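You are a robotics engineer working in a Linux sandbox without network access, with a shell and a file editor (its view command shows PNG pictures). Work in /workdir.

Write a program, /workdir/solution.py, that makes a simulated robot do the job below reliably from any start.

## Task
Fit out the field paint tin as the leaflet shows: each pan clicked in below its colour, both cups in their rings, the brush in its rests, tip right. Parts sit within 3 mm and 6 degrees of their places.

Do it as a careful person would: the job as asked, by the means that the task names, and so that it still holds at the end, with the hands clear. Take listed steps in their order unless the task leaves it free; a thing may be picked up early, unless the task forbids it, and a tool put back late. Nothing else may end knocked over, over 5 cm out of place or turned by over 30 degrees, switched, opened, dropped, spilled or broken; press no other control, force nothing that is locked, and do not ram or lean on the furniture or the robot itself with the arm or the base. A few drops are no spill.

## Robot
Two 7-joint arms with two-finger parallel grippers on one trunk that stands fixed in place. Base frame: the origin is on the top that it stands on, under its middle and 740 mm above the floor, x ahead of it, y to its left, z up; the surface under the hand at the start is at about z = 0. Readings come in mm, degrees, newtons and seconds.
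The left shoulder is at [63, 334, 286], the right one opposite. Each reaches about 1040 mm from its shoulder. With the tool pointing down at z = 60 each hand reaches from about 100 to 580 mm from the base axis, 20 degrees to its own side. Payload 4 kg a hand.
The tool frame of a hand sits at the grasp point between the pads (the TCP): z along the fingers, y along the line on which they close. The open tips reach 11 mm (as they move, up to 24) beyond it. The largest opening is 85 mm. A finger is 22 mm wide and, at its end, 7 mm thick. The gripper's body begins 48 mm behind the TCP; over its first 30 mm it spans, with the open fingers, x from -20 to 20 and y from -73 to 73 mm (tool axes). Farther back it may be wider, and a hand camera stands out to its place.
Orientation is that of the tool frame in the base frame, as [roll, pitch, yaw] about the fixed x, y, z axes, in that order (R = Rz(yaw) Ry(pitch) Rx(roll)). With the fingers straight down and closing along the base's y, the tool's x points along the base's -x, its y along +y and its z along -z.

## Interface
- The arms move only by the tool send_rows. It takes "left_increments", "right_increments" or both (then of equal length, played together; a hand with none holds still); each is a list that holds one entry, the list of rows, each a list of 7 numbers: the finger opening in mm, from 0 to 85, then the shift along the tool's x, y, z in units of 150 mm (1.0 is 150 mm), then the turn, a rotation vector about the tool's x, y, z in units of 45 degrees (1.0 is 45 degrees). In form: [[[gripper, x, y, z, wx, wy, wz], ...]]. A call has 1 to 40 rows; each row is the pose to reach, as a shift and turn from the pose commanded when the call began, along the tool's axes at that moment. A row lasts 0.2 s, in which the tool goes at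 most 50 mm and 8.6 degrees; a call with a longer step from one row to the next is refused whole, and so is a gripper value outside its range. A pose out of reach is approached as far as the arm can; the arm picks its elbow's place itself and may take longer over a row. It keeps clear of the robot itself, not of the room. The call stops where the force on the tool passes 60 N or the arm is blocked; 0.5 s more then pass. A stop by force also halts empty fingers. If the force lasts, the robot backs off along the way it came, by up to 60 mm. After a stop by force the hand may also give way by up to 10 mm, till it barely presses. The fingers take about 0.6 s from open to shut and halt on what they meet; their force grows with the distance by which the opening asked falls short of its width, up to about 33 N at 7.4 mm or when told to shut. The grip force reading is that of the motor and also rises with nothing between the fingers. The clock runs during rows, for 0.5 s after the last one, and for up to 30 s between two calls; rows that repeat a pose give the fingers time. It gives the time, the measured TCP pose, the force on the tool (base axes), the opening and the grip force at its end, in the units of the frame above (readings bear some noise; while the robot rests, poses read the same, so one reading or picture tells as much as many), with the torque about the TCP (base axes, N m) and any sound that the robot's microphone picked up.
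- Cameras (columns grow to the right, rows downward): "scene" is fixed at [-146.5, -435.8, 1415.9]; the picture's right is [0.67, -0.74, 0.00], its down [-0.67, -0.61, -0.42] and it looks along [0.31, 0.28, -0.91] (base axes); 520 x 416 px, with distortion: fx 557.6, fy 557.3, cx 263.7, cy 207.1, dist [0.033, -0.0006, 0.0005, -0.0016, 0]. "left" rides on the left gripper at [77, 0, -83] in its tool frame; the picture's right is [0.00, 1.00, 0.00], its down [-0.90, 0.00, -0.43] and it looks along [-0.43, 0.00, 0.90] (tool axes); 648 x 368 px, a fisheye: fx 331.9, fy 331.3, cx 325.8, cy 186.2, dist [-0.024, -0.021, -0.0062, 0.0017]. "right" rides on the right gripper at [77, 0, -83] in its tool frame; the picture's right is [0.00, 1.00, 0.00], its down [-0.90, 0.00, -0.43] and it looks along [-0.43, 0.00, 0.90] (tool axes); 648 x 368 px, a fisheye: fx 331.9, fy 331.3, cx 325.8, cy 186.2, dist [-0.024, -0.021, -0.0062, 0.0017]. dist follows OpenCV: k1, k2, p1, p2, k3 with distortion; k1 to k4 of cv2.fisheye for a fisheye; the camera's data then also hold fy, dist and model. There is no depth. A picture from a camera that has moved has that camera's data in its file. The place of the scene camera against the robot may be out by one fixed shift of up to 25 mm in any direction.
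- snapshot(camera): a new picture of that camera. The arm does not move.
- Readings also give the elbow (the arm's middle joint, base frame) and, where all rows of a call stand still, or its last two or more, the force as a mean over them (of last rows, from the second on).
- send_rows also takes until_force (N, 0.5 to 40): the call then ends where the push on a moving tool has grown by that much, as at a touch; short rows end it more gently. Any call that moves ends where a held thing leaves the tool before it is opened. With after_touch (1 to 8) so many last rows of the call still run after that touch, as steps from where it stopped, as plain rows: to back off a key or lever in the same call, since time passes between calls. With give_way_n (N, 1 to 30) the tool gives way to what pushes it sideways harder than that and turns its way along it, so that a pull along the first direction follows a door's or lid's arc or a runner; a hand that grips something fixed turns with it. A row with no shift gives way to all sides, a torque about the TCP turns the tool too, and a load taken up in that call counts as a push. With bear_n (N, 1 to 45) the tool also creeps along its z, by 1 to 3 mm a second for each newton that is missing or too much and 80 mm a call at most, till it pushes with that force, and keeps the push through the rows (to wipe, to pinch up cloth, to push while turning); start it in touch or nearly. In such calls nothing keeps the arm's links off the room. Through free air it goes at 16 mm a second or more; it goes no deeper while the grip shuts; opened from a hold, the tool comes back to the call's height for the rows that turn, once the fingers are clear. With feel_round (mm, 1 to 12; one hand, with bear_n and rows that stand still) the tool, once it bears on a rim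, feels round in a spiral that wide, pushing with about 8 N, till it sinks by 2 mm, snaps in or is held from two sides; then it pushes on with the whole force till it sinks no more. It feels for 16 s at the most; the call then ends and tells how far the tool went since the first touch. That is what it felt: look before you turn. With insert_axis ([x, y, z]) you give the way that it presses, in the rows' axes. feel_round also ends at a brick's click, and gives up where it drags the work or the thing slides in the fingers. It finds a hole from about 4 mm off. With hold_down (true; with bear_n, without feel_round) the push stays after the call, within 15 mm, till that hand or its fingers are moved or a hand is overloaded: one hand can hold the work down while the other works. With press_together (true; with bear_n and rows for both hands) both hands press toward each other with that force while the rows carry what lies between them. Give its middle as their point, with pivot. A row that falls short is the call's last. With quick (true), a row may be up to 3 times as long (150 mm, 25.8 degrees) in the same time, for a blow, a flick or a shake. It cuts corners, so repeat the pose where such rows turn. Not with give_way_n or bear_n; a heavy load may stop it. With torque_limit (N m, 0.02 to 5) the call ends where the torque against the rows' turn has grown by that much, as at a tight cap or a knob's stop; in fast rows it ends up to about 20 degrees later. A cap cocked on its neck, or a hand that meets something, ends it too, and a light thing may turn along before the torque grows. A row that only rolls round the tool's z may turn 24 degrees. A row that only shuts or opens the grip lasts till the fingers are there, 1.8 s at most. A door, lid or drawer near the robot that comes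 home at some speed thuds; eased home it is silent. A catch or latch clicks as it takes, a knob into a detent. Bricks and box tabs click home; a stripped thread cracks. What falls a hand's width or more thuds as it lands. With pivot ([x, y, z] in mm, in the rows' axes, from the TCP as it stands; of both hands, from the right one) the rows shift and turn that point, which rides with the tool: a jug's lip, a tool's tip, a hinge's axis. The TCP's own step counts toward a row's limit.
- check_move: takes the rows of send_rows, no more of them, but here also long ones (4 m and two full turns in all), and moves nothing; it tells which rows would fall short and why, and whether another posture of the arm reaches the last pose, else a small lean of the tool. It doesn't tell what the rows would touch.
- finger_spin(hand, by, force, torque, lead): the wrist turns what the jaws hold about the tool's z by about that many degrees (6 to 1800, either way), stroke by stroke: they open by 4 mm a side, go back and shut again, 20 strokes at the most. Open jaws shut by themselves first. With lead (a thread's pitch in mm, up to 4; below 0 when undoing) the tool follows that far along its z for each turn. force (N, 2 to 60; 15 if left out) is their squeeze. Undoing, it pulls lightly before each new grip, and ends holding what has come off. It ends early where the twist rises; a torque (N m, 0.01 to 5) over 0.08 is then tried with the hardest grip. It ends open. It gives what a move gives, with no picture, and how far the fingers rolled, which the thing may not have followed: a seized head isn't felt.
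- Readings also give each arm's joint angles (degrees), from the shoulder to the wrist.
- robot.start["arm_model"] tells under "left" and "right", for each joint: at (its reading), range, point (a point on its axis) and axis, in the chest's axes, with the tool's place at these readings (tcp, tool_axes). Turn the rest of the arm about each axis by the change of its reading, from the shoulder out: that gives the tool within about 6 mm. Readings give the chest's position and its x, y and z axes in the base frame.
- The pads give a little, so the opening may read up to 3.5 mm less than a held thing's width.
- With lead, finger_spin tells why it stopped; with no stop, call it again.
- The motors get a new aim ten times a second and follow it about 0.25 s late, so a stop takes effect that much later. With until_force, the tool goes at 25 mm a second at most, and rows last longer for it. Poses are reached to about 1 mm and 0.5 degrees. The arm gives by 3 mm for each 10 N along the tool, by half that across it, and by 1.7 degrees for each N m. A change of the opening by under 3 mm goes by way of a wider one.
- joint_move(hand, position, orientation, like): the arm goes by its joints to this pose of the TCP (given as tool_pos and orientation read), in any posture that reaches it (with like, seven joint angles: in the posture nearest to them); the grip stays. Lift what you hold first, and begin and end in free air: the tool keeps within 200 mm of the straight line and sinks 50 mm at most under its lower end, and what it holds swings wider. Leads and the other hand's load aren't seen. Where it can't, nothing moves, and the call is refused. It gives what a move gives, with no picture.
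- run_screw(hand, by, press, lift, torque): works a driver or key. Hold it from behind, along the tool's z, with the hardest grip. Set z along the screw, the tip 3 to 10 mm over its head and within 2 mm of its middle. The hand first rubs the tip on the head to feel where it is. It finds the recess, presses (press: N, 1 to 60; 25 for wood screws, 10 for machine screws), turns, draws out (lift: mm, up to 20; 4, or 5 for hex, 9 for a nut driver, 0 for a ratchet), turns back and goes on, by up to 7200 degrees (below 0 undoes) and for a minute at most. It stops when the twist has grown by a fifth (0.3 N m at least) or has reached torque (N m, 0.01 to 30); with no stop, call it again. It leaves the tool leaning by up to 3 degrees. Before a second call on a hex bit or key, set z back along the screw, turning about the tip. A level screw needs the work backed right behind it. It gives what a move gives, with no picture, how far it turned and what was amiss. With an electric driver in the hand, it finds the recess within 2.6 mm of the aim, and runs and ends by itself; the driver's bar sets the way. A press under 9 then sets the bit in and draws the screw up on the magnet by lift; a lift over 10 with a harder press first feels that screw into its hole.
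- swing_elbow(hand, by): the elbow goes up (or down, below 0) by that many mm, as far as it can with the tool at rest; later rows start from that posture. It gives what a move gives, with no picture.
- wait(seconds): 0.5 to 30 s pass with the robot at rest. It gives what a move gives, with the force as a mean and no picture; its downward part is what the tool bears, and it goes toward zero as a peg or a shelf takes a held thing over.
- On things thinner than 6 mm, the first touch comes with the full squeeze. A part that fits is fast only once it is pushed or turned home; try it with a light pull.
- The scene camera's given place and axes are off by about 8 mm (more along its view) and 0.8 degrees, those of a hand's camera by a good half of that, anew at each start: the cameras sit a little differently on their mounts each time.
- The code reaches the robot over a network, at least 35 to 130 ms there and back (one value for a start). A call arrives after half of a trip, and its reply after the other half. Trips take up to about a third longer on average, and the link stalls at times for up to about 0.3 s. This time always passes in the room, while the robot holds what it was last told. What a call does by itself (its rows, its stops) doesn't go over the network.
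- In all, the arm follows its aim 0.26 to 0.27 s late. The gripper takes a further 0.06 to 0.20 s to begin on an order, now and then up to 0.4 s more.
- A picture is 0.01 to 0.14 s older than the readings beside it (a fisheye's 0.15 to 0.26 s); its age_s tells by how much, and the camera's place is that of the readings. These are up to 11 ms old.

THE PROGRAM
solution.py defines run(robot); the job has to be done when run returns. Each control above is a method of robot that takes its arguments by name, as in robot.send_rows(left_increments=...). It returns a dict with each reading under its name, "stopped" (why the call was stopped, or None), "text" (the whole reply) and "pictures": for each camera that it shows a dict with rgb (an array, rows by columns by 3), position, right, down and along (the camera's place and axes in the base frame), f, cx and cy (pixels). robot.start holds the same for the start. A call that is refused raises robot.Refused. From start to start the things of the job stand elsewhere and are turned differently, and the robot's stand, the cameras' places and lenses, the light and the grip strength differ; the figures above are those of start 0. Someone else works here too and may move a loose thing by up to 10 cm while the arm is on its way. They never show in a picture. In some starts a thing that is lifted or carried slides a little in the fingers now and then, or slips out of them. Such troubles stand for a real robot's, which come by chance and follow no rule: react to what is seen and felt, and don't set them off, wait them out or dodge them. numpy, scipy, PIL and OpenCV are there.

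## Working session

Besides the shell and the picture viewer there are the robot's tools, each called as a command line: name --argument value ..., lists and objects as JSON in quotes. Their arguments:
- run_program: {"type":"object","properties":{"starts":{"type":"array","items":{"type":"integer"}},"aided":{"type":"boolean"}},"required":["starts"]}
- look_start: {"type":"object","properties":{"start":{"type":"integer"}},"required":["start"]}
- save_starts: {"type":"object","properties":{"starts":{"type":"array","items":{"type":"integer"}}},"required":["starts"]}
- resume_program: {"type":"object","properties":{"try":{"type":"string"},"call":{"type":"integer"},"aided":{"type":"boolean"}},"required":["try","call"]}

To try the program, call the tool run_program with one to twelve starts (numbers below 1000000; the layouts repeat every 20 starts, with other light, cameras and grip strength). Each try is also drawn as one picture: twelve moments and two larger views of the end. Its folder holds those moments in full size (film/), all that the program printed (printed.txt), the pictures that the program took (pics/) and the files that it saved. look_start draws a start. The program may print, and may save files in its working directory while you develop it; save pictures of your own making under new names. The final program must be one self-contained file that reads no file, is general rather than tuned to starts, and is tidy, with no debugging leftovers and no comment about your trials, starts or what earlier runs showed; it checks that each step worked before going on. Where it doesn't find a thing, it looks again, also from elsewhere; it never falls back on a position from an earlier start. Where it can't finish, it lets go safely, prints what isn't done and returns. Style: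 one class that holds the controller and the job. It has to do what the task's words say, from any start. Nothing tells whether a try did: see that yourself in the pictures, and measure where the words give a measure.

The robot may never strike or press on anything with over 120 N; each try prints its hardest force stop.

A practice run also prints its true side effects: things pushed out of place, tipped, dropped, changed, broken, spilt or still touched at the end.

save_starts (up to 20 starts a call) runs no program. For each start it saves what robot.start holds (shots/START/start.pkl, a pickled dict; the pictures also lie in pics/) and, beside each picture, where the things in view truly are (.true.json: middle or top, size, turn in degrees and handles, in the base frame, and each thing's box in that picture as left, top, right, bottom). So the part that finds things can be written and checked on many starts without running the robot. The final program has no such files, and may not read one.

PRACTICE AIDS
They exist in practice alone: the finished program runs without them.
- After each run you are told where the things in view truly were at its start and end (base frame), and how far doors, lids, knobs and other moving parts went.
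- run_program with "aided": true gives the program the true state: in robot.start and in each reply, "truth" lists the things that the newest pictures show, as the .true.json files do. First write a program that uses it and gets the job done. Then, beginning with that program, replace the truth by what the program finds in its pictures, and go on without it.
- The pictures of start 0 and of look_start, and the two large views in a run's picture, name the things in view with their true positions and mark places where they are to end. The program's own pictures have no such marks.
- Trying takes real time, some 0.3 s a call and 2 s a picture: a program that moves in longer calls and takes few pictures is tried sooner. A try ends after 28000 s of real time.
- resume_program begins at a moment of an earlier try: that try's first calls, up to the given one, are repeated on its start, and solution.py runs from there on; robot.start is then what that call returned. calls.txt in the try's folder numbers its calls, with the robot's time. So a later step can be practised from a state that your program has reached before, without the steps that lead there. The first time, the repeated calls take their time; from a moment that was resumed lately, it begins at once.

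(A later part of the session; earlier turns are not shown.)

```bash
cd /workdir; wc -l src/*; cat src/00_head.py src/10_arm.py
```

```text
  263 src/00_head.py
  295 src/10_arm.py
   83 src/20_eye.py
  190 src/30_fit.py
  220 src/40_find.py
  133 src/50_know.py
  134 src/60_plan.py
  202 src/70_job.py
   36 src/exp1.py
   29 src/exp2.py
   27 src/rec.py
    5 src/run_rec.py
    4 src/trace.py
 1621 total
"""Fit out the field paint tin: nine pans below their colours, two cups, then the brush.

Lengths are in mm and angles in degrees. Poses are 4 x 4 matrices in the base frame. The tin's
frame lies on the table under the tin's middle, x toward the lid and y to the left.
"""
from itertools import islice, product
from types import SimpleNamespace as Record

import cv2
import numpy as np
from scipy.optimize import linear_sum_assignment
from scipy.spatial.transform import Rotation

HANDS = ("left", "right")
SIDE = {"left": 1, "right": -1}
X, Y, Z = np.eye(3)

# The tin and its surroundings, in the tin's frame.
BOARD_TOP, TIN_FLOOR, RAIL_TOP = 18.0, 22.0, 26.0
BOARD = (-125.0, 205.0, -380.0, 380.0)
PITCH, BAY_X = 26.0, 16.0
CHART, SWATCH = np.array([96.0, 0.0, 28.7]), (46.5, 20.4)
RING_Y, RING_FLOOR, STAND_TOP = 158.3, 20.0, 24.0
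BRUSH_PLACE = (-34.0, -11.5, 29.0)
FIXTURES = [  # boxes as x, y and z ranges
    (-900, 900, -1500, 1500, -100, 0),  # table
    (*BOARD, 0, BOARD_TOP),
    (-58, 58, -126, 126, 0, TIN_FLOOR),
    (-5, -2.5, -119, 119, 0, RAIL_TOP), (34.5, 38, -119, 119, 0, RAIL_TOP),  # the bays' rails
    *[(-5, 38, y - 1.5, y + 1.5, 0, RAIL_TOP) for y in np.arange(-4.5, 5) * PITCH],
    (-58, -54, -126, 126, 0, 34), (54, 64, -126, 126, 0, 34),  # the tin's and the lid's walls
    (-58, 178, 122, 126, 0, 34), (-58, 178, -126, -122, 0, 34), (173, 180, -126, 126, 0, 34),
    (60, 178, -126, 126, 0, CHART[2]),
    (-43, -25, 41, 49, 0, 32), (-43, -25, -34, -26, 0, 32),  # the brush's rests
    (-24, 24, 126, 187, 0, 30), (-24, 24, -187, -126, 0, 30),  # rings
    (-66, -58, -40, 40, 0, 26), (-66, -40, 110, 135, 0, 26), (-66, -40, -135, -110, 0, 26),
    (30, 60, 126, 135, 0, 26), (30, 60, -135, -126, 0, 26),  # cleats
    *[(x - 5, x + 5, -245, -205, 0, STAND_TOP) for x in (-15, 70)],  # the brush's stand
    *[(x - 5, x + 5, -235, -215, 0, 35) for x in (-15, 70)],
    *[(218 + 0.48 * z, 450, 60, 570, 0, z + 28) for z in range(0, 270, 28)],  # leaflet
    (220, 450, -720, 0, 0, 125),  # trays
    (445, 900, -1500, 1500, 0, 2000), (-900, 900, 618, 900, 0, 2000),  # room walls
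]
TRUNK = [((0, 0, 0), (0, 0, 20), 52), ((-90, 0, 98), (48, 0, 98), 34),  # capsules, base frame
         ((0, 0, 100), (-140, 0, 760), 24), ((-140, 0, 760), (-140, 0, 900), 130)]

# The parts. A pan's and a cup's z is up, a pan's y its length; the brush's x points to its tip.
HALF = {"pan": np.array([11.0, 18.0, 7.0]), "cup": np.array([20.0, 20.0, 17.0]),
        "brush": np.array([76.5, 6.0, 6.0])}
COUNT = {"pan": 9, "cup": 2, "brush": 1}
PAINT, CUP_BORE = np.array([9.7, 16.7]), 17.8
BUTT, FERRULE = -73.7, (33.8, 50.8)
BRUSH_RADII = ((BUTT, 22.3, 33.8, 52.3, 58.3, 73.3), (6, 6, 4.4, 3.6, 4, 0.6))

# Grips, in a part's frame: the point that the fingers aim at, and how far their tips pass it.
GRIP_POINT = {"pan": 0 * X, "cup": 0 * X, "brush": -19 * X}
SEATING_DEPTH = {"pan": -1, "cup": -3, "brush": 3}
DEPTHS = {"pan": (4, 1.5, -1, -3.5), "cup": (3,), "brush": (3, 1.5)}
OFFSETS = {"pan": (0, 4, -4, 8, -8), "cup": (0,), "brush": (0, 20, -20)}
PLACE_YAWS = {"pan": (90, -90), "cup": range(0, 360, 30), "brush": (-90,)}
CARRY_HEIGHT = 62.0  # above anything that stands on the board

# Where the cameras search, in the tin's frame, on its left; mirrored for its right.
SURVEY = ((-120, 90), (-125, 270), (-30, 330), (100, 270))
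WIDER_SURVEY = ((-175, 30), (-180, 190), (-110, 410), (70, 410), (150, 200), (-30, 210), (60, 60))

# The hand camera in the tool's frame.
LENS, SIGHT = np.array([77.0, 0.0, -83.0]), np.array([-0.43, 0.0, 0.903])


class GivingUp(Exception):
    """The job can't go on."""


def turn(axis, angle):
    return Rotation.from_rotvec(np.multiply(axis, angle), degrees=True).as_matrix()


def pose(position=(0, 0, 0), axes=np.eye(3)):
    result = np.eye(4)
    result[:3, :3], result[:3, 3] = axes, position
    return result


def apply(frame, points):
    return np.asarray(points, float) @ frame[:3, :3].T + frame[:3, 3]


def shifted(frame, shift):
    return pose(shift) @ frame


def unit(vectors):
    return vectors / (np.linalg.norm(vectors, axis=-1, keepdims=True) + 1e-12)


def heading(vector):
    return np.degrees(np.arctan2(vector[1], vector[0]))


def angle_between(a, b):
    return np.degrees(Rotation.from_matrix(a[:3, :3].T @ b[:3, :3]).magnitude())


def distance(a, b):
    return np.linalg.norm(a[:3, 3] - b[:3, 3])


def wrapped(angle):
    return (angle + 180) % 360 - 180


def alike(a, b):
    return distance(a, b) < 6 and angle_between(a, b) < 10


def upright(frame):
    return bool(frame[2, 2] > np.cos(np.radians(8)))


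def lean_of(tool):
    """The angle between a tool's fingers and straight down."""
    return np.degrees(np.arccos(np.clip(-tool[2, 2], -1, 1)))


def slanted(azimuth, slant):
    """The downward line of sight from a camera that stands off toward `azimuth`."""
    return turn(Z, azimuth) @ turn(Y, slant) @ -Z


def extent(kind, way):
    """How far a part reaches from its middle along a way in its own frame."""
    x, y, z = np.abs(way) * HALF[kind]
    return {"pan": x + y + z, "cup": np.hypot(x, y) + z, "brush": x + np.hypot(y, z)}[kind]


def tint(colour):
    """Hue and chroma, which glare and shade change least."""
    red, green, blue = colour
    vector = (red - (green + blue) / 2, (green - blue) * 0.866)
    return heading(vector), np.hypot(*vector) + 1


def pointing_down(yaw, lean=0.0):
    """Tool axes with the camera on the side `yaw`; a positive lean raises the camera."""
    return turn(Z, yaw) @ turn(Y, -lean) @ np.diag([1.0, -1.0, -1.0])


def tip_reach(opening):
    """How far the fingertips stand beyond the TCP; the fingers swing on 57.5 mm links."""
    return np.sqrt(57.5 ** 2 - (opening / 2 - 5.5) ** 2) - 33.2


def nudged(frame, changes):
    """Poses that differ from one by rows of a shift and a turn, both along the base's axes."""
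    changes = np.atleast_2d(changes)
    result = np.tile(frame, (len(changes), 1, 1))
    result[:, :3, :3] = turn(changes[:, 3:], 1) @ frame[:3, :3]
    result[:, :3, 3] += changes[:, :3]
    return result


def sample(image, pixels):
    flat = np.asarray(pixels, np.float32).reshape(-1, pixels.shape[-2], 2)
    values = cv2.remap(image, flat, None, cv2.INTER_LINEAR, borderMode=cv2.BORDER_REPLICATE)
    return values.reshape(pixels.shape[:-1] + image.shape[2:])


def rectangle_edges(middle, u, v, white_inside, spacing=5.0):
    """Rows of (point, step along the edge, way to the whiter side, the face's normal, printed)."""
    normal, rows = unit(np.cross(u, v)), []
    for out, along in ((u, v), (-u, v), (v, u), (-v, u)):
        count = max(2, round(2 * np.linalg.norm(along) / spacing))
        for share in np.linspace(-0.8, 0.8, count):
            rows.append([*(middle + out + share * along), *(2 * along / count),
                         *unit(-out if white_inside else out), *normal, not white_inside])
    return rows


def circle_edges(height, radius, white_inside):
    ways = turn(Z, np.arange(0, 360, 15.0)[:, None]) @ X
    return [[*(radius * way + height * Z), *np.cross(Z, way) * radius * np.radians(15),
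             *(-way if white_inside else way), *np.sign(height) * Z, height > 0] for way in ways]


def edge_models():
    """The edges that are fixed on each thing, as the pictures show them."""
    x, y, z = np.diag(HALF["pan"])
    pan = rectangle_edges(z, PAINT[0] * X, PAINT[1] * Y, False)
    for middle, u, v in ((z, x, y), (-z, y, x), (x, y, z), (-x, z, y), (y, z, x), (-y, x, z)):
        pan += rectangle_edges(middle, u, v, True)
    radius, _, top = HALF["cup"]
    cup = circle_edges(top, radius, True) + circle_edges(top, CUP_BORE, False) \
        + circle_edges(-top, radius, True)
    chart = [row for k in range(9) for row in rectangle_edges(
        CHART + (4 - k) * PITCH * Y, SWATCH[0] / 2 * X, SWATCH[1] / 2 * Y, False)]
    return {"pan": np.array(pan), "cup": np.array(cup), "tin": np.array(chart), "brush": np.zeros((0, 13))}


def stances(kind, leaning):
    """The ways in which a part may lie, each with its lowest point at height 0."""
    yaws = turn(Z, np.arange(0, 360, 3.0 if kind == "brush" else 10.0)[:, None])
    if kind == "brush":
        return np.array([pose(axes @ X * along + 6 * Z, axes @ turn(Y, tilt)) for axes in yaws
                         for along in range(-56, 57, 8) for tilt in ((-6, 6) if leaning else (0,))])
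    tilts = [tilt for tilt in range(0, 181, 15) if (tilt % 90 != 0) == leaning]
    rows = []
    for tilt in tilts:
        for axis in (X, Y) if kind == "pan" and tilt % 180 else (X,):
            axes = turn(axis, tilt)
            count = 36 if tilt % 180 else 18 if kind == "pan" else 1
            rows += [pose(extent(kind, axes[2]) * Z, yaw @ axes) for yaw in yaws[:count]]
    return np.array(rows)


def box_points(half, spacing):
    grid = np.meshgrid(*[np.linspace(-h, h, 2 + int(2 * h / spacing)) for h in half])
    return np.stack(grid, -1).reshape(-1, 3)


def spheres_at(points, radius=0.0):
    return np.column_stack([points, np.broadcast_to(radius, len(points))])


def closings(kind):
    """Turns that take a part's y to the lines on which the fingers may close on it."""
    yaws = range(0, 360, {"pan": 90, "cup": 30, "brush": 180}[kind])
    return [turn(X, roll) @ turn(Z, yaw) for yaw in yaws for roll in ((0, 5, -5, 9, -9) if kind == "brush" else (0,))]


def places():
    """Where the parts belong, in the leaflet's order. `rim` is the height at which a part enters."""
    rows = [(f"pan {k + 1}", "pan", (BAY_X, (4 - k) * PITCH, TIN_FLOOR + HALF["pan"][2]), RAIL_TOP)
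            for k in range(COUNT["pan"])]
    rows += [(f"{name} cup", "cup", (0, side * RING_Y, RING_FLOOR + HALF["cup"][2]), 30.0)
             for name, side in (("left", 1), ("right", -1))]
    rows += [("brush", "brush", BRUSH_PLACE, 33.0)]
    return [Record(name=name, kind=kind, point=np.array(point), rim=rim, part=None, swatch=None)
            for name, kind, point, rim in rows]


class PaintTinJob:
    """The controller of both arms and the job that they do."""

    def __init__(self, robot):
        self.robot = robot
        self.state = robot.start
        self.arms = {hand: self.arm_model(hand) for hand in HANDS}
        self.aim = {hand: self.measured(hand) for hand in HANDS}
        self.opening = {hand: min(85.0, self.state[hand + "_opening"]) for hand in HANDS}
        self.held = dict.fromkeys(HANDS)
        self.waiting = {hand: self.angles(hand) for hand in HANDS}
        self.working = None
        self.mount = {hand: np.zeros(6) for hand in HANDS}
        self.white = {hand: np.ones(3, np.float32) for hand in HANDS}
        self.models = edge_models()
        self.stances = {(kind, leaning): stances(kind, leaning) for kind in HALF for leaning in (False, True)}
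        self.places = places()
        self.parts = []
        self.tin = None
        self.last_seen = None
        self.draw_relief()

    # ------------------------------------------------------------------ arm geometry

    def arm_model(self, hand):
        """The arm's joint axes, and what the closed-form posture needs of its upright stance."""
        given = self.robot.start["arm_model"][hand]
        chest = pose(self.state["chest position"], np.array(self.state["chest axes"]).T)
        arm = Record(at=np.array(given["at"]), limits=np.array(given["range"]),
                     points=apply(chest, given["point"]),
                     axes=unit(np.array(given["axis"]) @ chest[:3, :3].T),
                     tool=chest @ pose(given["tcp"], np.array(given["tool_axes"]).T))
        tools, points, axes = self.forward(arm, np.zeros((1, 7)))
        arm.upright = tools[0, :3, :3]
        arm.signs = np.sign(axes[0] @ (Y + Z))
        arm.shoulder = np.append(points[0, 0, :2], points[0, 1, 2])
        arm.upper, arm.fore = np.diff(points[0, [1, 3, 5], 2])
        arm.hand = tools[0, 2, 3] - points[0, 5, 2]
        return arm

    @staticmethod
    def forward(arm, postures):
        """Tool poses, joint points and joint axes for rows of joint angles."""
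        frames = np.tile(np.eye(4), (len(postures), 1, 1))
        points, axes = [], []
        for k, (point, axis) in enumerate(zip(arm.points, arm.axes)):
            points.append(frames[:, :3, :3] @ point + frames[:, :3, 3])
            axes.append(frames[:, :3, :3] @ axis)
            step = np.tile(np.eye(4), (len(postures), 1, 1))
            step[:, :3, :3] = turn(axis, (postures[:, k] - arm.at[k])[:, None])
            step[:, :3, 3] = point - step[:, :3, :3] @ point
            frames = frames @ step
        return frames @ arm.tool, np.stack(points, 1), np.stack(axes, 1)

    def solve_posture(self, hand, target, swivel):
        """Joint angles for a tool pose with the third joint at `swivel`, or None."""
        arm = self.arms[hand]
        wrist = target[:3, 3] - arm.hand * target[:3, 2] - arm.shoulder
        for _ in range(2):
            cos_elbow = (wrist @ wrist - arm.upper ** 2 - arm.fore ** 2) / (2 * arm.upper * arm.fore)
            if abs(cos_elbow) >= 1:
                return None
            elbow = np.degrees(np.arccos(cos_elbow))
            bend = turn(Z, swivel) @ turn(Y, elbow)
            reach = arm.upper * Z + arm.fore * bend[:, 2]
            outward = reach[0] ** 2 + reach[2] ** 2 - wrist[2] ** 2
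            if outward <= 0:
                return None
            outward = np.sqrt(outward)
            lift = heading((wrist[2], outward)) - heading((reach[2], reach[0]))
            pan = heading(wrist) - heading((outward, reach[1]))
            rest = (turn(Z, pan) @ turn(Y, lift) @ bend).T @ target[:3, :3] @ arm.upright.T
            roll, pitch = heading(rest[:, 2]), np.degrees(np.arccos(np.clip(rest[2, 2], -1, 1)))
            spin = heading((-rest[2, 0], rest[2, 1]))
            angles = wrapped(np.array([pan, lift, swivel, elbow, roll, pitch, spin]) * arm.signs)
            wrist = wrist + target[:3, 3] - self.forward(arm, angles[None])[0][0, :3, 3]
        return angles

    def limit_room(self, hand, angles):
        """Degrees left to the nearest joint limit; the elbow may come closer than the rest."""
        low, high = self.arms[hand].limits.T
        return np.min(np.minimum(angles - low, high - angles) * [1, 1, 1, 4, 1, 1.5, 1])

    def posture(self, hand, target, swivels=(0, 25, -25, 50, -50)):
        """An elbow-up posture for a tool pose, off the limits and off the room, or None."""
        for swivel in swivels:
            angles = self.solve_posture(hand, target, swivel)
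            if angles is not None and self.limit_room(hand, angles) > 12 \
                    and self.arm_clearance(hand, angles[None]) > 10:
                return angles
        return None

    # ------------------------------------------------------------------ clearances

    @staticmethod
    def finger_points(opening):
        half, tip = opening / 2, tip_reach(opening)
        rows = [(x, y, z) for x in (-11, -5.5, 0, 5.5, 11) for y in (0, 7.5) for z in (0, 6, 13, 21, 30)]
        rows += [(x, y, z) for x in (-8, 8) for y, z in ((11, 20), (16, 28))]
        rows += [(x, y, z) for x, y, z in ((-20, 12, 42), (20, 12, 42), (-14, 31, 44), (14, 31, 44))]
        return np.array([(x, side * (half + y), tip - z, 0) for x, y, z in rows for side in (-1, 1)])

    @staticmethod
    def hand_spheres(opening):
        """The gripper's body, the camera and the wrist as (x, y, z, radius) in the tool's frame."""
        span = max(42.0, opening / 2 + 11)
        return np.array([(0, y * span, z, 21) for y in (-1, -0.5, 0, 0.5, 1) for z in (-62, -80)]
                        + [(0, 0, z, 40) for z in (-105, -135)]
                        + [(0, 0, z, 42) for z in (-175, -215, -260)]
                        + [(80, 0, -88, 23), (62, 0, -120, 20)]
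                        + [(55, y, -165, 28) for y in (-26, 0, 26)], float)

    def boxes(self, skip=None, parts=None):
        """Fixtures and loose parts as (to box frames, half sizes)."""
        ranges = np.array(FIXTURES, float).reshape(-1, 3, 2)
        frames = [self.tin @ pose(middle) for middle in ranges.mean(2)]
        halves = list(np.diff(ranges)[..., 0] / 2)
        for part in self.parts if parts is None else parts:
            if part is not skip:
                frames.append(part.pose)
                halves.append(HALF[part.kind])
        return np.linalg.inv(frames), np.array(halves)

    @staticmethod
    def box_clearance(spheres, boxes):
        inverses, halves = boxes
        local = spheres[:, :3] @ inverses[:, :3, :3].transpose(0, 2, 1) + inverses[:, None, :3, 3]
        excess = np.abs(local) - halves[:, None]
        gap = np.linalg.norm(np.maximum(excess, 0), axis=2) + np.minimum(excess.max(2), 0)
        return (gap - spheres[:, 3]).min()

    @staticmethod
    def capsule_clearance(spheres, capsules):
        least = np.inf
        for start, end, radius in capsules:
            along, offset = np.subtract(end, start), spheres[:, :3] - start
            share = np.clip(offset @ along / (along @ along), 0, 1)
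            gap = np.linalg.norm(offset - share[:, None] * along, axis=1) - spheres[:, 3]
            least = min(least, gap.min() - radius)
        return least

    def robot_capsules(self, hand):
        """The trunk, both arms' bases and the other arm where it waits."""
        capsules = list(TRUNK)
        for arm in self.arms.values():
            capsules += [(arm.shoulder * (X + Y), arm.shoulder, 49),
                         (arm.shoulder - 30 * Z, arm.shoulder, 80)]
        other = self.other(hand)
        tools, points, _ = self.forward(self.arms[other], self.waiting[other][None])
        chain = [*points[0, [1, 3, 5]], tools[0, :3, 3]]
        return capsules + [(a, b, radius) for a, b, radius in zip(chain, chain[1:], (60, 60, 95))]

    @staticmethod
    def placed(spheres, tools):
        tools = np.reshape(tools, (-1, 4, 4))
        centres = spheres[:, :3] @ tools[:, :3, :3].transpose(0, 2, 1) + tools[:, None, :3, 3]
        return np.column_stack([centres.reshape(-1, 3), np.tile(spheres[:, 3], len(tools))])

    def hand_clearance(self, hand, tools, opening, boxes):
        """The least gap between the hand at these poses and anything else; its body needs more."""
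        fingers = self.placed(self.finger_points(opening), tools)
        body = self.placed(self.hand_spheres(opening), tools)
        gap = min(self.box_clearance(fingers, boxes), self.box_clearance(body, boxes) - 3)
        return min(gap, self.capsule_clearance(np.vstack([fingers, body]), self.robot_capsules(hand)) - 6)

    def arm_clearance(self, hand, postures):
        """The least gap between the arm's links and the room or the rest of the robot."""
        tools, points, _ = self.forward(self.arms[hand], postures)
        shoulder, elbow, wrist = points[:, 1], points[:, 3], points[:, 5]
        links = [((shoulder + elbow) / 2, 50), (elbow, 72), ((elbow + wrist) / 2, 48), (wrist, 62)]
        spheres = np.vstack([spheres_at(at, radius) for at, radius in links])
        capsules = self.robot_capsules(hand)
        gap = self.capsule_clearance(spheres, TRUNK + capsules[-3:])
        for tool, start, end in zip(tools, shoulder, elbow):
            body = self.placed(self.hand_spheres(self.opening[hand]), tool)
            gap = min(gap, self.capsule_clearance(body, [(start, end, 45)]))
        return gap if self.tin is None else min(gap, self.box_clearance(spheres, self.boxes()))

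    # ------------------------------------------------------------------ moving

    @staticmethod
    def other(hand):
        return HANDS[1 - HANDS.index(hand)]

    def measured(self, hand):
        axes = Rotation.from_euler("xyz", self.state[hand + "_orientation"], degrees=True)
        return pose(self.state[hand + "_tool_pos"], axes.as_matrix())

    def angles(self, hand):
        return np.array(self.state[hand + "_joint angles"])

    def rows_to(self, hand, target, opening, step):
        change = np.linalg.inv(self.aim[hand]) @ target
        shift, spin = change[:3, 3], Rotation.from_matrix(change[:3, :3]).as_rotvec(degrees=True)
        count = int(np.clip(np.ceil(max(np.linalg.norm(shift) / step, np.linalg.norm(spin) / 6)), 1, 36))
        return [[float(opening), *(shift * k / count / 150).tolist(), *(spin * k / count / 45).tolist()]
                for k in range(1, count + 1)]

    def slide(self, hand, target, step=20.0, rest=0, **options):
        """Move the tool in a straight line; True if it got there."""
        rows = self.rows_to(hand, target, self.opening[hand], step)
        start = self.aim[hand]
        self.state = self.robot.send_rows(**{hand + "_increments": [rows + rows[-1:] * rest]}, **options)
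        stopped, now = self.state["stopped"], self.measured(hand)
        pressing = np.linalg.norm(self.state[hand + "_force"]) > 3
        if stopped and "row's line" in stopped and angle_between(start, target) < 0.5:
            way = unit(target[:3, 3] - start[:3, 3])
            self.aim[hand] = shifted(start, way * (way @ (now - start)[:3, 3]))
        elif stopped or "bear_n" in options or distance(now, target) > (12 if pressing else 1.5):
            self.aim[hand] = now
        else:
            self.aim[hand] = target
        return not stopped and distance(now, target) < 6

    def set_fingers(self, hand, opening):
        if opening != self.opening[hand]:
            self.opening[hand] = opening
            self.slide(hand, self.aim[hand], rest=1)
        return self.state[hand + "_opening"]

    def way_is_clear(self, hand, start, end, opening, load):
        """Whether the joints can run evenly from one posture to the other."""
        count = int(np.clip(np.abs(end - start).max() / 3, 6, 40))
        postures = np.linspace(start, end, count + 1)
        tools = self.forward(self.arms[hand], postures)[0]
        path = tools[:, :3, 3]
        if np.linalg.norm(path - np.linspace(path[0], path[-1], count + 1), axis=1).max() > 150 \
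                or path[:, 2].min() < path[[0, -1], 2].min() - 35:
            return False
        if self.arm_clearance(hand, postures[1:]) < min(8, self.arm_clearance(hand, postures[:1]) - 2):
            return False
        if self.tin is None:
            return True
        boxes = self.boxes(load and load.part)

        def gap(poses):
            least = min(self.hand_clearance(hand, poses, opening, boxes),
                        self.lowest(poses, opening, load) - CARRY_HEIGHT + 16)
            if load:
                least = min(least, self.box_clearance(self.placed(self.outline(load), poses), boxes))
            return least

        return gap(tools[1:-1]) > min(10, gap(tools[[0, -1]]) - 2)

    @staticmethod
    def outline(load):
        """Points round a held part, in the tool's frame."""
        return spheres_at(apply(load.grip, box_points(HALF[load.part.kind], 16)))

    def lowest(self, tools, opening, load=None):
        """The height of the lowest point of a hand and its load."""
        spheres = [self.finger_points(opening), self.hand_spheres(opening)]
        spheres = self.placed(np.vstack(spheres + [self.outline(load)] if load else spheres), tools)
        return (spheres[:, 2] - spheres[:, 3]).min()

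    def raised(self, tool, opening, load=None):
        """The pose straight above one, at which a hand and its load pass over everything."""
        return shifted(tool, max(15, CARRY_HEIGHT - self.lowest(tool, opening, load)) * Z)

    def route(self, hand, here, start, target, opening, load=None):
        """Legs (pose, posture) from a pose and posture to a target, higher up where need be; or None."""
        goal = self.posture(hand, target)
        if start is None or goal is None:
            return None
        if self.way_is_clear(hand, start, goal, opening, load):
            return [(target, goal)]
        between = self.forward(self.arms[hand], np.array([(start + goal) / 2]))[0][0]
        between[2, 3] = max(between[2, 3], (here[2, 3] + target[2, 3]) / 2)
        home = self.home(hand)
        for rise in (10, 30, 70, 130):
            up, middle, over = (shifted(stop, rise * Z) for stop in (here, between, target))
            detours = [[middle], [over], [up], [up, over], [up, middle, over]]
            if rise > 30:
                detours += [[home], [up, home], [home, over], [up, home, over]]
            for stops in detours:
                legs = [(stop, self.posture(hand, stop)) for stop in stops] + [(target, goal)]
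                chain = [start] + [angles for _, angles in legs]
                if all(angles is not None for angles in chain) \
                        and all(self.way_is_clear(hand, a, b, opening, load) for a, b in zip(chain, chain[1:])):
                    return legs
        return None

    def travel(self, hand, target):
        """Take the tool through free air to a pose, the other arm waiting; True if it got there."""
        if self.working not in (None, hand):
            self.park(self.working)
        self.working = hand
        legs = self.route(hand, self.aim[hand], self.angles(hand), target, self.state[hand + "_opening"], self.held[hand])
        if not legs:
            trace("no route", hand, target[:3, 3].round())
            return False
        for stop, angles in legs:
            orientation = Rotation.from_matrix(stop[:3, :3]).as_euler("xyz", degrees=True)
            try:
                self.state = self.robot.joint_move(hand=hand, position=stop[:3, 3].tolist(),
                                                   orientation=orientation.tolist(), like=angles.tolist())
            except self.robot.Refused as refusal:
                trace("refused", hand, stop[:3, 3].round(), refusal)
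                return False
            now = self.measured(hand)
            if self.state["stopped"] or distance(now, stop) > 4:
                trace("travel stopped", self.state["stopped"], distance(now, stop))
                self.aim[hand] = now
                return False
            self.aim[hand] = stop
        return True

    def home(self, hand):
        """Where a hand waits: ahead of its own shoulder, clear of the tin and of the other arm."""
        return pose((370, 285 if hand == "left" else -620, 230), pointing_down(-45 * SIDE[hand]))

    def park(self, hand):
        if not self.travel(hand, self.home(hand)):
            self.slide(hand, shifted(self.aim[hand], max(0, 230 - self.aim[hand][2, 3]) * Z), until_force=10)
            self.travel(hand, self.home(hand))
        self.waiting[hand], self.working = self.angles(hand), None
```

```bash
cd /workdir; cat src/20_eye.py src/30_fit.py
```

```text
    # ------------------------------------------------------------------ cameras

    def picture(self, hand, given):
        """A hand camera's picture with its lens, its given place and the tool's pose."""
        axes = Rotation.from_matrix(np.array([given["right"], given["down"], given["along"]]).T)
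        return self.prepare(Record(
            hand=hand, rgb=given["rgb"].astype(np.float32), tool=self.measured(hand),
            given=pose(given["position"], axes.as_matrix()), bend=np.array(given["dist"]),
            focus=np.array([given["f"], given["fy"]]), middle=np.array([given["cx"], given["cy"]]),
            opening=self.state[hand + "_opening"], robot=self.robot_capsules(hand)))

    def snapshot(self, hand):
        self.slide(hand, self.aim[hand])
        return self.picture(hand, self.robot.snapshot(camera=hand)["pictures"][hand])

    def camera(self, picture, mount=None):
        """The camera's pose, corrected for how it sits on its mount."""
        mount = self.mount[picture.hand] if mount is None else mount
        return picture.given @ pose(mount[:3], turn(mount[3:], 1))

    def project(self, picture, points, mount=None):
        camera = self.camera(picture, mount)
        local = (np.asarray(points, float) - camera[:3, 3]) @ camera[:3, :3]
        radius = np.hypot(local[..., 0], local[..., 1]) + 1e-9
        angle = np.minimum(np.arctan2(radius, local[..., 2]), 1.45)
        bent = angle * np.polyval([*picture.bend[::-1], 1], angle ** 2)
        return local[..., :2] * (bent / radius)[..., None] * picture.focus + picture.middle

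    def rays(self, picture, pixels):
        offset = (np.asarray(pixels, float) - picture.middle) / picture.focus
        angle = bent = np.linalg.norm(offset, axis=-1, keepdims=True)
        for _ in range(8):
            angle = bent / np.polyval([*picture.bend[::-1], 1], np.minimum(angle, 1.3) ** 2)
        local = np.concatenate([unit(offset) * np.sin(angle), np.cos(angle)], -1)
        return local @ self.camera(picture)[:3, :3].T

    def at_height(self, picture, pixels, height):
        """Where the rays of these pixels meet a level plane."""
        origin, rays = self.camera(picture)[:3, 3], self.rays(picture, pixels)
        return origin + rays * ((height - origin[2]) / np.minimum(rays[..., 2], -1e-3))[..., None]

    def in_sight(self, camera, point, capsules):
        """Whether no part of the robot stands between a camera and a point."""
        line = np.linspace(camera, point, 25)[1:-1]
        return self.capsule_clearance(spheres_at(line, np.linspace(0, 12, 23)), capsules) > 0

    def viewpoints(self, hand, point, reach, toward=-Z, yaw=None):
        """Tool poses that show a point from `reach` away, the best first."""
        start, found = self.angles(hand), []
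        for lean in (25, 10, 40, -5, 55, 70):
            for turned in range(0, 360, 30) if yaw is None else np.add(yaw, (0, 15, -15, 30, -30)):
                axes = pointing_down(turned, lean)
                tool = pose(point - axes @ (LENS + reach * SIGHT), axes)
                angles = self.solve_posture(hand, tool, 0)
                if angles is not None:
                    cost = np.degrees(np.arccos(np.clip(axes @ SIGHT @ unit(toward), -1, 1)))
                    cost += np.abs(angles - start).max() / 8 if yaw is None else abs(turned - yaw)
                    found.append((cost, tool))
        boxes, capsules = self.boxes(), self.robot_capsules(hand)
        for _, tool in sorted(found, key=lambda entry: entry[0]):
            if self.in_sight(apply(tool, LENS), point, capsules) and self.lowest(tool, 85) > 40 \
                    and self.hand_clearance(hand, tool, 85, boxes) > 12 \
                    and self.posture(hand, tool) is not None:
                yield tool

    def look(self, hand, point, reach, toward=-Z, yaw=None):
        """A picture of a point, or None where this hand can't get one."""
        for _, tool in zip(range(4), self.viewpoints(hand, point, reach, toward, yaw)):
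            if self.travel(hand, tool):
                self.set_fingers(hand, 85)
                return self.snapshot(hand)
        return None

    def hands_for(self, point):
        """Both hands, the one on the point's side of the tin first."""
        return HANDS if point[1] > self.tin[1, 3] + 1 else HANDS[::-1]

    def look_at(self, point, reach, slants=(-Z,)):
        """Pictures of a point along these lines of sight, by whichever hand can take them."""
        pictures = [next(filter(None, (self.look(hand, point, reach, toward)
                                       for hand in self.hands_for(point))), None) for toward in slants]
        return list(filter(None, pictures))

    # ------------------------------------------------------------------ fitting outlines

    def prepare(self, picture):
        """Add the whiteness, in which all edges are sought, and the pixels that show the room."""
        picture.whiteness = cv2.GaussianBlur(
            np.log((picture.rgb / self.white[picture.hand]).min(2) + 60), (0, 0), 0.7)
        hidden = np.ones(picture.whiteness.shape, np.uint8)
        cv2.circle(hidden, tuple(picture.middle.astype(int).tolist()), 322, 0, -1)
        hidden[[0, -1]] = hidden[:, [0, -1]] = 1
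        half, tip = picture.opening / 2, tip_reach(picture.opening)
        pad = [(x, half + y, tip - z) for x in (-11, 11) for y, z in ((0, 0), (7.5, 0), (0, 38), (18, 32))]
        link = [(x, half + y, tip - z) for x in (-14, 14) for y, z in ((6, 40), (38, 42))] \
            + [(x, y, -55) for x in (-18, 18) for y in (12, 75)]
        for points in (pad, link):
            for side in (-1, 1):
                pixels = self.project(picture, apply(picture.tool, np.multiply(points, (1, side, 1))))
                cv2.fillConvexPoly(hidden, cv2.convexHull(pixels.astype(np.int32)), 1)
        picture.seen = 1 - cv2.dilate(hidden, np.ones((3, 3), np.uint8)).astype(np.float32)
        picture.slopes = None
        return picture

    def contours(self, kind, poses, eye):
        """Edge points of a thing at several poses, each with its step, whiter side and weight.

        `sure` marks the edges whose whiter side is known: painted ones and those of lit faces.
        """
        axes, origins = poses[:, :3, :3], poses[:, None, :3, 3]
        eyes, ups = (eye - origins) @ axes, axes[:, None, 2]
        model = np.tile(self.models[kind], (len(poses), 1, 1))
        points, steps, whiter, normals = np.split(model[..., :12], 4, axis=2)
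        sure = (model[..., 12] > 0) | ((normals * ups).sum(2) > 0.5)
        weights = np.clip(6 * (unit(eyes - points) * normals).sum(2), 0, 1) * np.where(sure, 1, 0.3)
        rows = [(points, steps, whiter, weights, sure)]

        def add(points, steps, whiter, weight, known):
            points, steps, whiter = np.broadcast_arrays(points, steps, whiter)
            rows.append((points, steps, whiter, np.full(points.shape[:2], weight),
                         np.full(points.shape[:2], known)))

        if kind == "cup":
            across = unit(np.cross(Z, eyes))
            for side in (across, -across):
                add(side * HALF[kind][0] + np.arange(-12, 13, 6)[:, None] * Z, 6 * Z, -side, 0.3, False)
        if kind == "brush":
            across = unit(np.cross(X, eyes))
            facing, along = np.cross(across, X), np.r_[-69:31:6, 54, 59, 64, 69][:, None]
            for side in (across, -across):
                add(along * X + side * np.interp(along, *BRUSH_RADII), 6 * X, side, 1.0, True)
            offsets = np.array([-2.2, -1.1, 0, 1.1, 2.2])[:, None]
            for at, way in zip(FERRULE, (X, -X)):
                radius = np.interp(at, *BRUSH_RADII)
                add(at * X + across * offsets + facing * np.sqrt(radius ** 2 - offsets ** 2),
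                    3 * across, way, 1.0, True)
            outward = unit(np.cross(across, eyes - BUTT * X))
            outward = outward * -np.sign(outward[..., :1])
            add(BUTT * X + across * offsets / 2 + 4.5 * outward, 2 * across, outward, 1.0, True)
        points, steps, whiter, weights, sure = (np.concatenate(column, 1) for column in zip(*rows))
        back = axes.transpose(0, 2, 1)
        return points @ back + origins, steps @ back, whiter @ back, weights, sure

    def expected_edges(self, kind, poses, picture):
        """The contours in a picture: points, pixels, normals to the whiter side, weights, `sure`."""
        points, steps, whiter, weights, sure = self.contours(kind, poses, self.camera(picture)[:3, 3])
        pixels, ahead, aside = self.project(picture, [points, points + 0.1 * steps, points + 0.3 * whiter])
        normals = (ahead - pixels)[..., ::-1] * (10, -10)
        weights = weights * np.linalg.norm(normals, axis=2) / 10
        normals = unit(normals) * np.sign((normals * (aside - pixels)).sum(2))[..., None]
        return points, pixels, normals, weights, sure

    def find_edges(self, kind, frame, picture, span):
        """For each visible contour point, the best edge across it within `span` pixels."""
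        columns = [column[0] for column in self.expected_edges(kind, frame[None], picture)]
        keep = (columns[3] > 0.02) & (sample(picture.seen, columns[1]) > 0.99)
        if kind != "tin":
            keep &= self.unhidden(picture, columns[0])
        points, pixels, normals, weights, sure = (column[keep] for column in columns)
        if not keep.any():
            return None
        offsets = np.arange(-span - 1, span + 1.01, 0.5)
        profile = sample(picture.whiteness, pixels[:, None] + offsets[:, None] * normals[:, None])
        slope, offsets = profile[:, 2:] - profile[:, :-2], offsets[1:-1]
        slope = np.where(sure[:, None], slope, np.abs(slope))
        peaks = (slope[:, 1:-1] >= slope[:, :-2]) & (slope[:, 1:-1] > slope[:, 2:])
        merit = np.tanh(slope[:, 1:-1] / 0.15) * peaks * (1 - 0.5 * (offsets[1:-1] / span) ** 2)
        best = merit.argmax(1) + 1
        before, peak, after = (slope[np.arange(len(best)), best + k] for k in (-1, 0, 1))
        offset = offsets[best] + np.clip(0.25 * (after - before) / (2 * peak - before - after + 1e-6), -0.5, 0.5)
        strength = np.clip((peak - 0.01) / 0.04, 0, 1) * (merit.max(1) > 0)
        return Record(picture=picture, points=points, offset=offset, normals=normals, weights=weights,
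                      sure=sure, strength=strength)

    def fit(self, kind, guess, pictures, spread, spans=(5, 3, 2, 2), mount_spread=None):
        """Move a pose till its contours lie on the pictures' edges.

        `spread` is the covariance of the guess. With `mount_spread` the camera's mount is fitted too.
        """
        stiffness = np.zeros((13, 13))
        stiffness[:6, :6] = np.linalg.inv(spread)
        stiffness[6:, 6:] = np.diag(np.append(np.full(6, 1e-4) if mount_spread is None else mount_spread, 0.2) ** -2)
        change, probes = np.zeros(13), 0.1 * np.vstack([np.zeros(6), np.eye(6)])
        if mount_spread is not None:
            change[6:12] = self.mount[pictures[0].hand]
        for span in spans:
            frame = nudged(guess, change[:6])[0]
            frames = nudged(frame, probes) @ np.linalg.inv(frame)
            matrix, pull = stiffness.copy(), stiffness @ change
            for edges in filter(None, (self.find_edges(kind, frame, picture, span) for picture in pictures)):
                picture = edges.picture
                pixels = self.project(picture, [apply(moved, edges.points) for moved in frames])
                slopes = np.zeros((13, len(edges.points)))
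                slopes[:6] = 10 * ((pixels[1:] - pixels[0]) * edges.normals).sum(2)
                if mount_spread is not None:
                    remounted = [self.project(picture, edges.points, change[6:12] + probe) for probe in probes[1:]]
                    slopes[6:12] = 10 * ((remounted - pixels[0]) * edges.normals).sum(2)
                slopes[12] = edges.sure
                errors = change[12] * edges.sure - edges.offset
                trust = edges.weights * edges.strength * np.where(edges.sure, 1, 0.3) / (1 + (3 * errors / span) ** 2)
                matrix += (slopes * trust) @ slopes.T
                pull += (slopes * trust) @ errors
            change -= np.linalg.solve(matrix, pull)
            if mount_spread is not None:
                self.mount[pictures[0].hand] = change[6:12].copy()
        return nudged(guess, change[:6])[0]

    def agreement(self, kind, frame, pictures):
        """The evidence for a thing at a pose, and the share of its sure edges that are seen."""
        evidence = found = expected = 0.0
        for edges in filter(None, (self.find_edges(kind, frame, picture, 3) for picture in pictures)):
            trust = edges.weights * edges.strength * edges.sure
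            blur = np.clip(trust @ edges.offset / (trust.sum() + 1), -0.9, 0.2)
            match = edges.strength / (1 + ((edges.offset - blur * edges.sure) / 1.3) ** 4)
            evidence += edges.weights @ (match - 0.4)
            found += edges.weights @ (match * edges.sure)
            expected += edges.weights @ edges.sure
        return evidence, found / (expected + 1)

    def top_view(self, picture, image, frame, area, height):
        """An image redrawn on a level plane of a frame, a pixel a mm: rows along x, columns along y."""
        x, y = np.mgrid[area[0]:area[1], area[2]:area[3]]
        return sample(image, self.project(picture, apply(frame, np.stack([x, y, 0 * x + height], -1))))

    # ------------------------------------------------------------------ finding the tin

    def find_chart(self, picture):
        """The tin's pose from the row of swatches in its lid, or None."""
        area = (100, 700, -500, 400)
        view = self.top_view(picture, picture.whiteness, np.eye(4), area, CHART[2])
        x, y = np.mgrid[-70:71, -130:131]
        best = (0, None)
        for yaw in range(-24, 25, 2):
            u, v = (np.stack([x, y], -1) @ turn(Z, yaw)[:2, :2]).transpose(2, 0, 1)
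            row = (np.abs(u) < SWATCH[0] / 2) & (np.abs(v) < 4.5 * PITCH)
            swatch = row & (np.abs((v + PITCH / 2) % PITCH - PITCH / 2) < SWATCH[1] / 2)
            paper = (np.abs(u) < SWATCH[0] / 2 + 3) & (np.abs(v) < 4.5 * PITCH) & ~swatch
            pattern = np.float32(paper / paper.sum() - swatch / swatch.sum())
            response = cv2.filter2D(view, -1, pattern)
            at = np.unravel_index(response.argmax(), response.shape)
            if response.max() > best[0]:
                best = response.max(), pose((area[0] + at[0], area[2] + at[1], CHART[2]), turn(Z, yaw)) @ pose(-CHART)
        tin = self.fit("tin", best[1], [picture], np.diag([10, 10, 8, 1, 1, 3]) ** 2, (8, 5, 3, 2))
        evidence, share = self.agreement("tin", tin, [picture])
        return tin if share > 0.85 and evidence > 25 else None

    def fit_mount(self, tin, pictures, spans):
        """Fit a camera's mount and the tin's pose together to that camera's views of the chart."""
        tin = self.fit("tin", self.levelled(tin, 0), pictures, np.diag([20, 20, 1, 0.1, 0.1, 3]) ** 2,
                       spans, mount_spread=np.repeat([4, 0.6], 3))
        return self.levelled(tin, tin[2, 3])

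    def solve_mount(self, pictures):
        """Calibrate a camera on views of the chart; True if they all agree.

        The first view has to show the whole chart; each further one is turned a little more.
        """
        self.mount[pictures[0].hand] = np.zeros(6)
        tin = self.find_chart(pictures[0])
        if tin is None:
            return False
        tin = self.levelled(tin @ pose(CHART), CHART[2]) @ pose(-CHART)
        for count in range(1, len(pictures) + 1):
            tin = self.fit_mount(tin, pictures[:count], (20, 20, 12, 6, 3, 2, 2))
        if any(self.agreement("tin", tin, [picture])[1] < 0.8 for picture in pictures):
            return False
        self.tin = tin
        return True

    @staticmethod
    def levelled(frame, height):
        return pose((*frame[:2, 3], height), turn(Z, heading(frame[:3, 0])))
```

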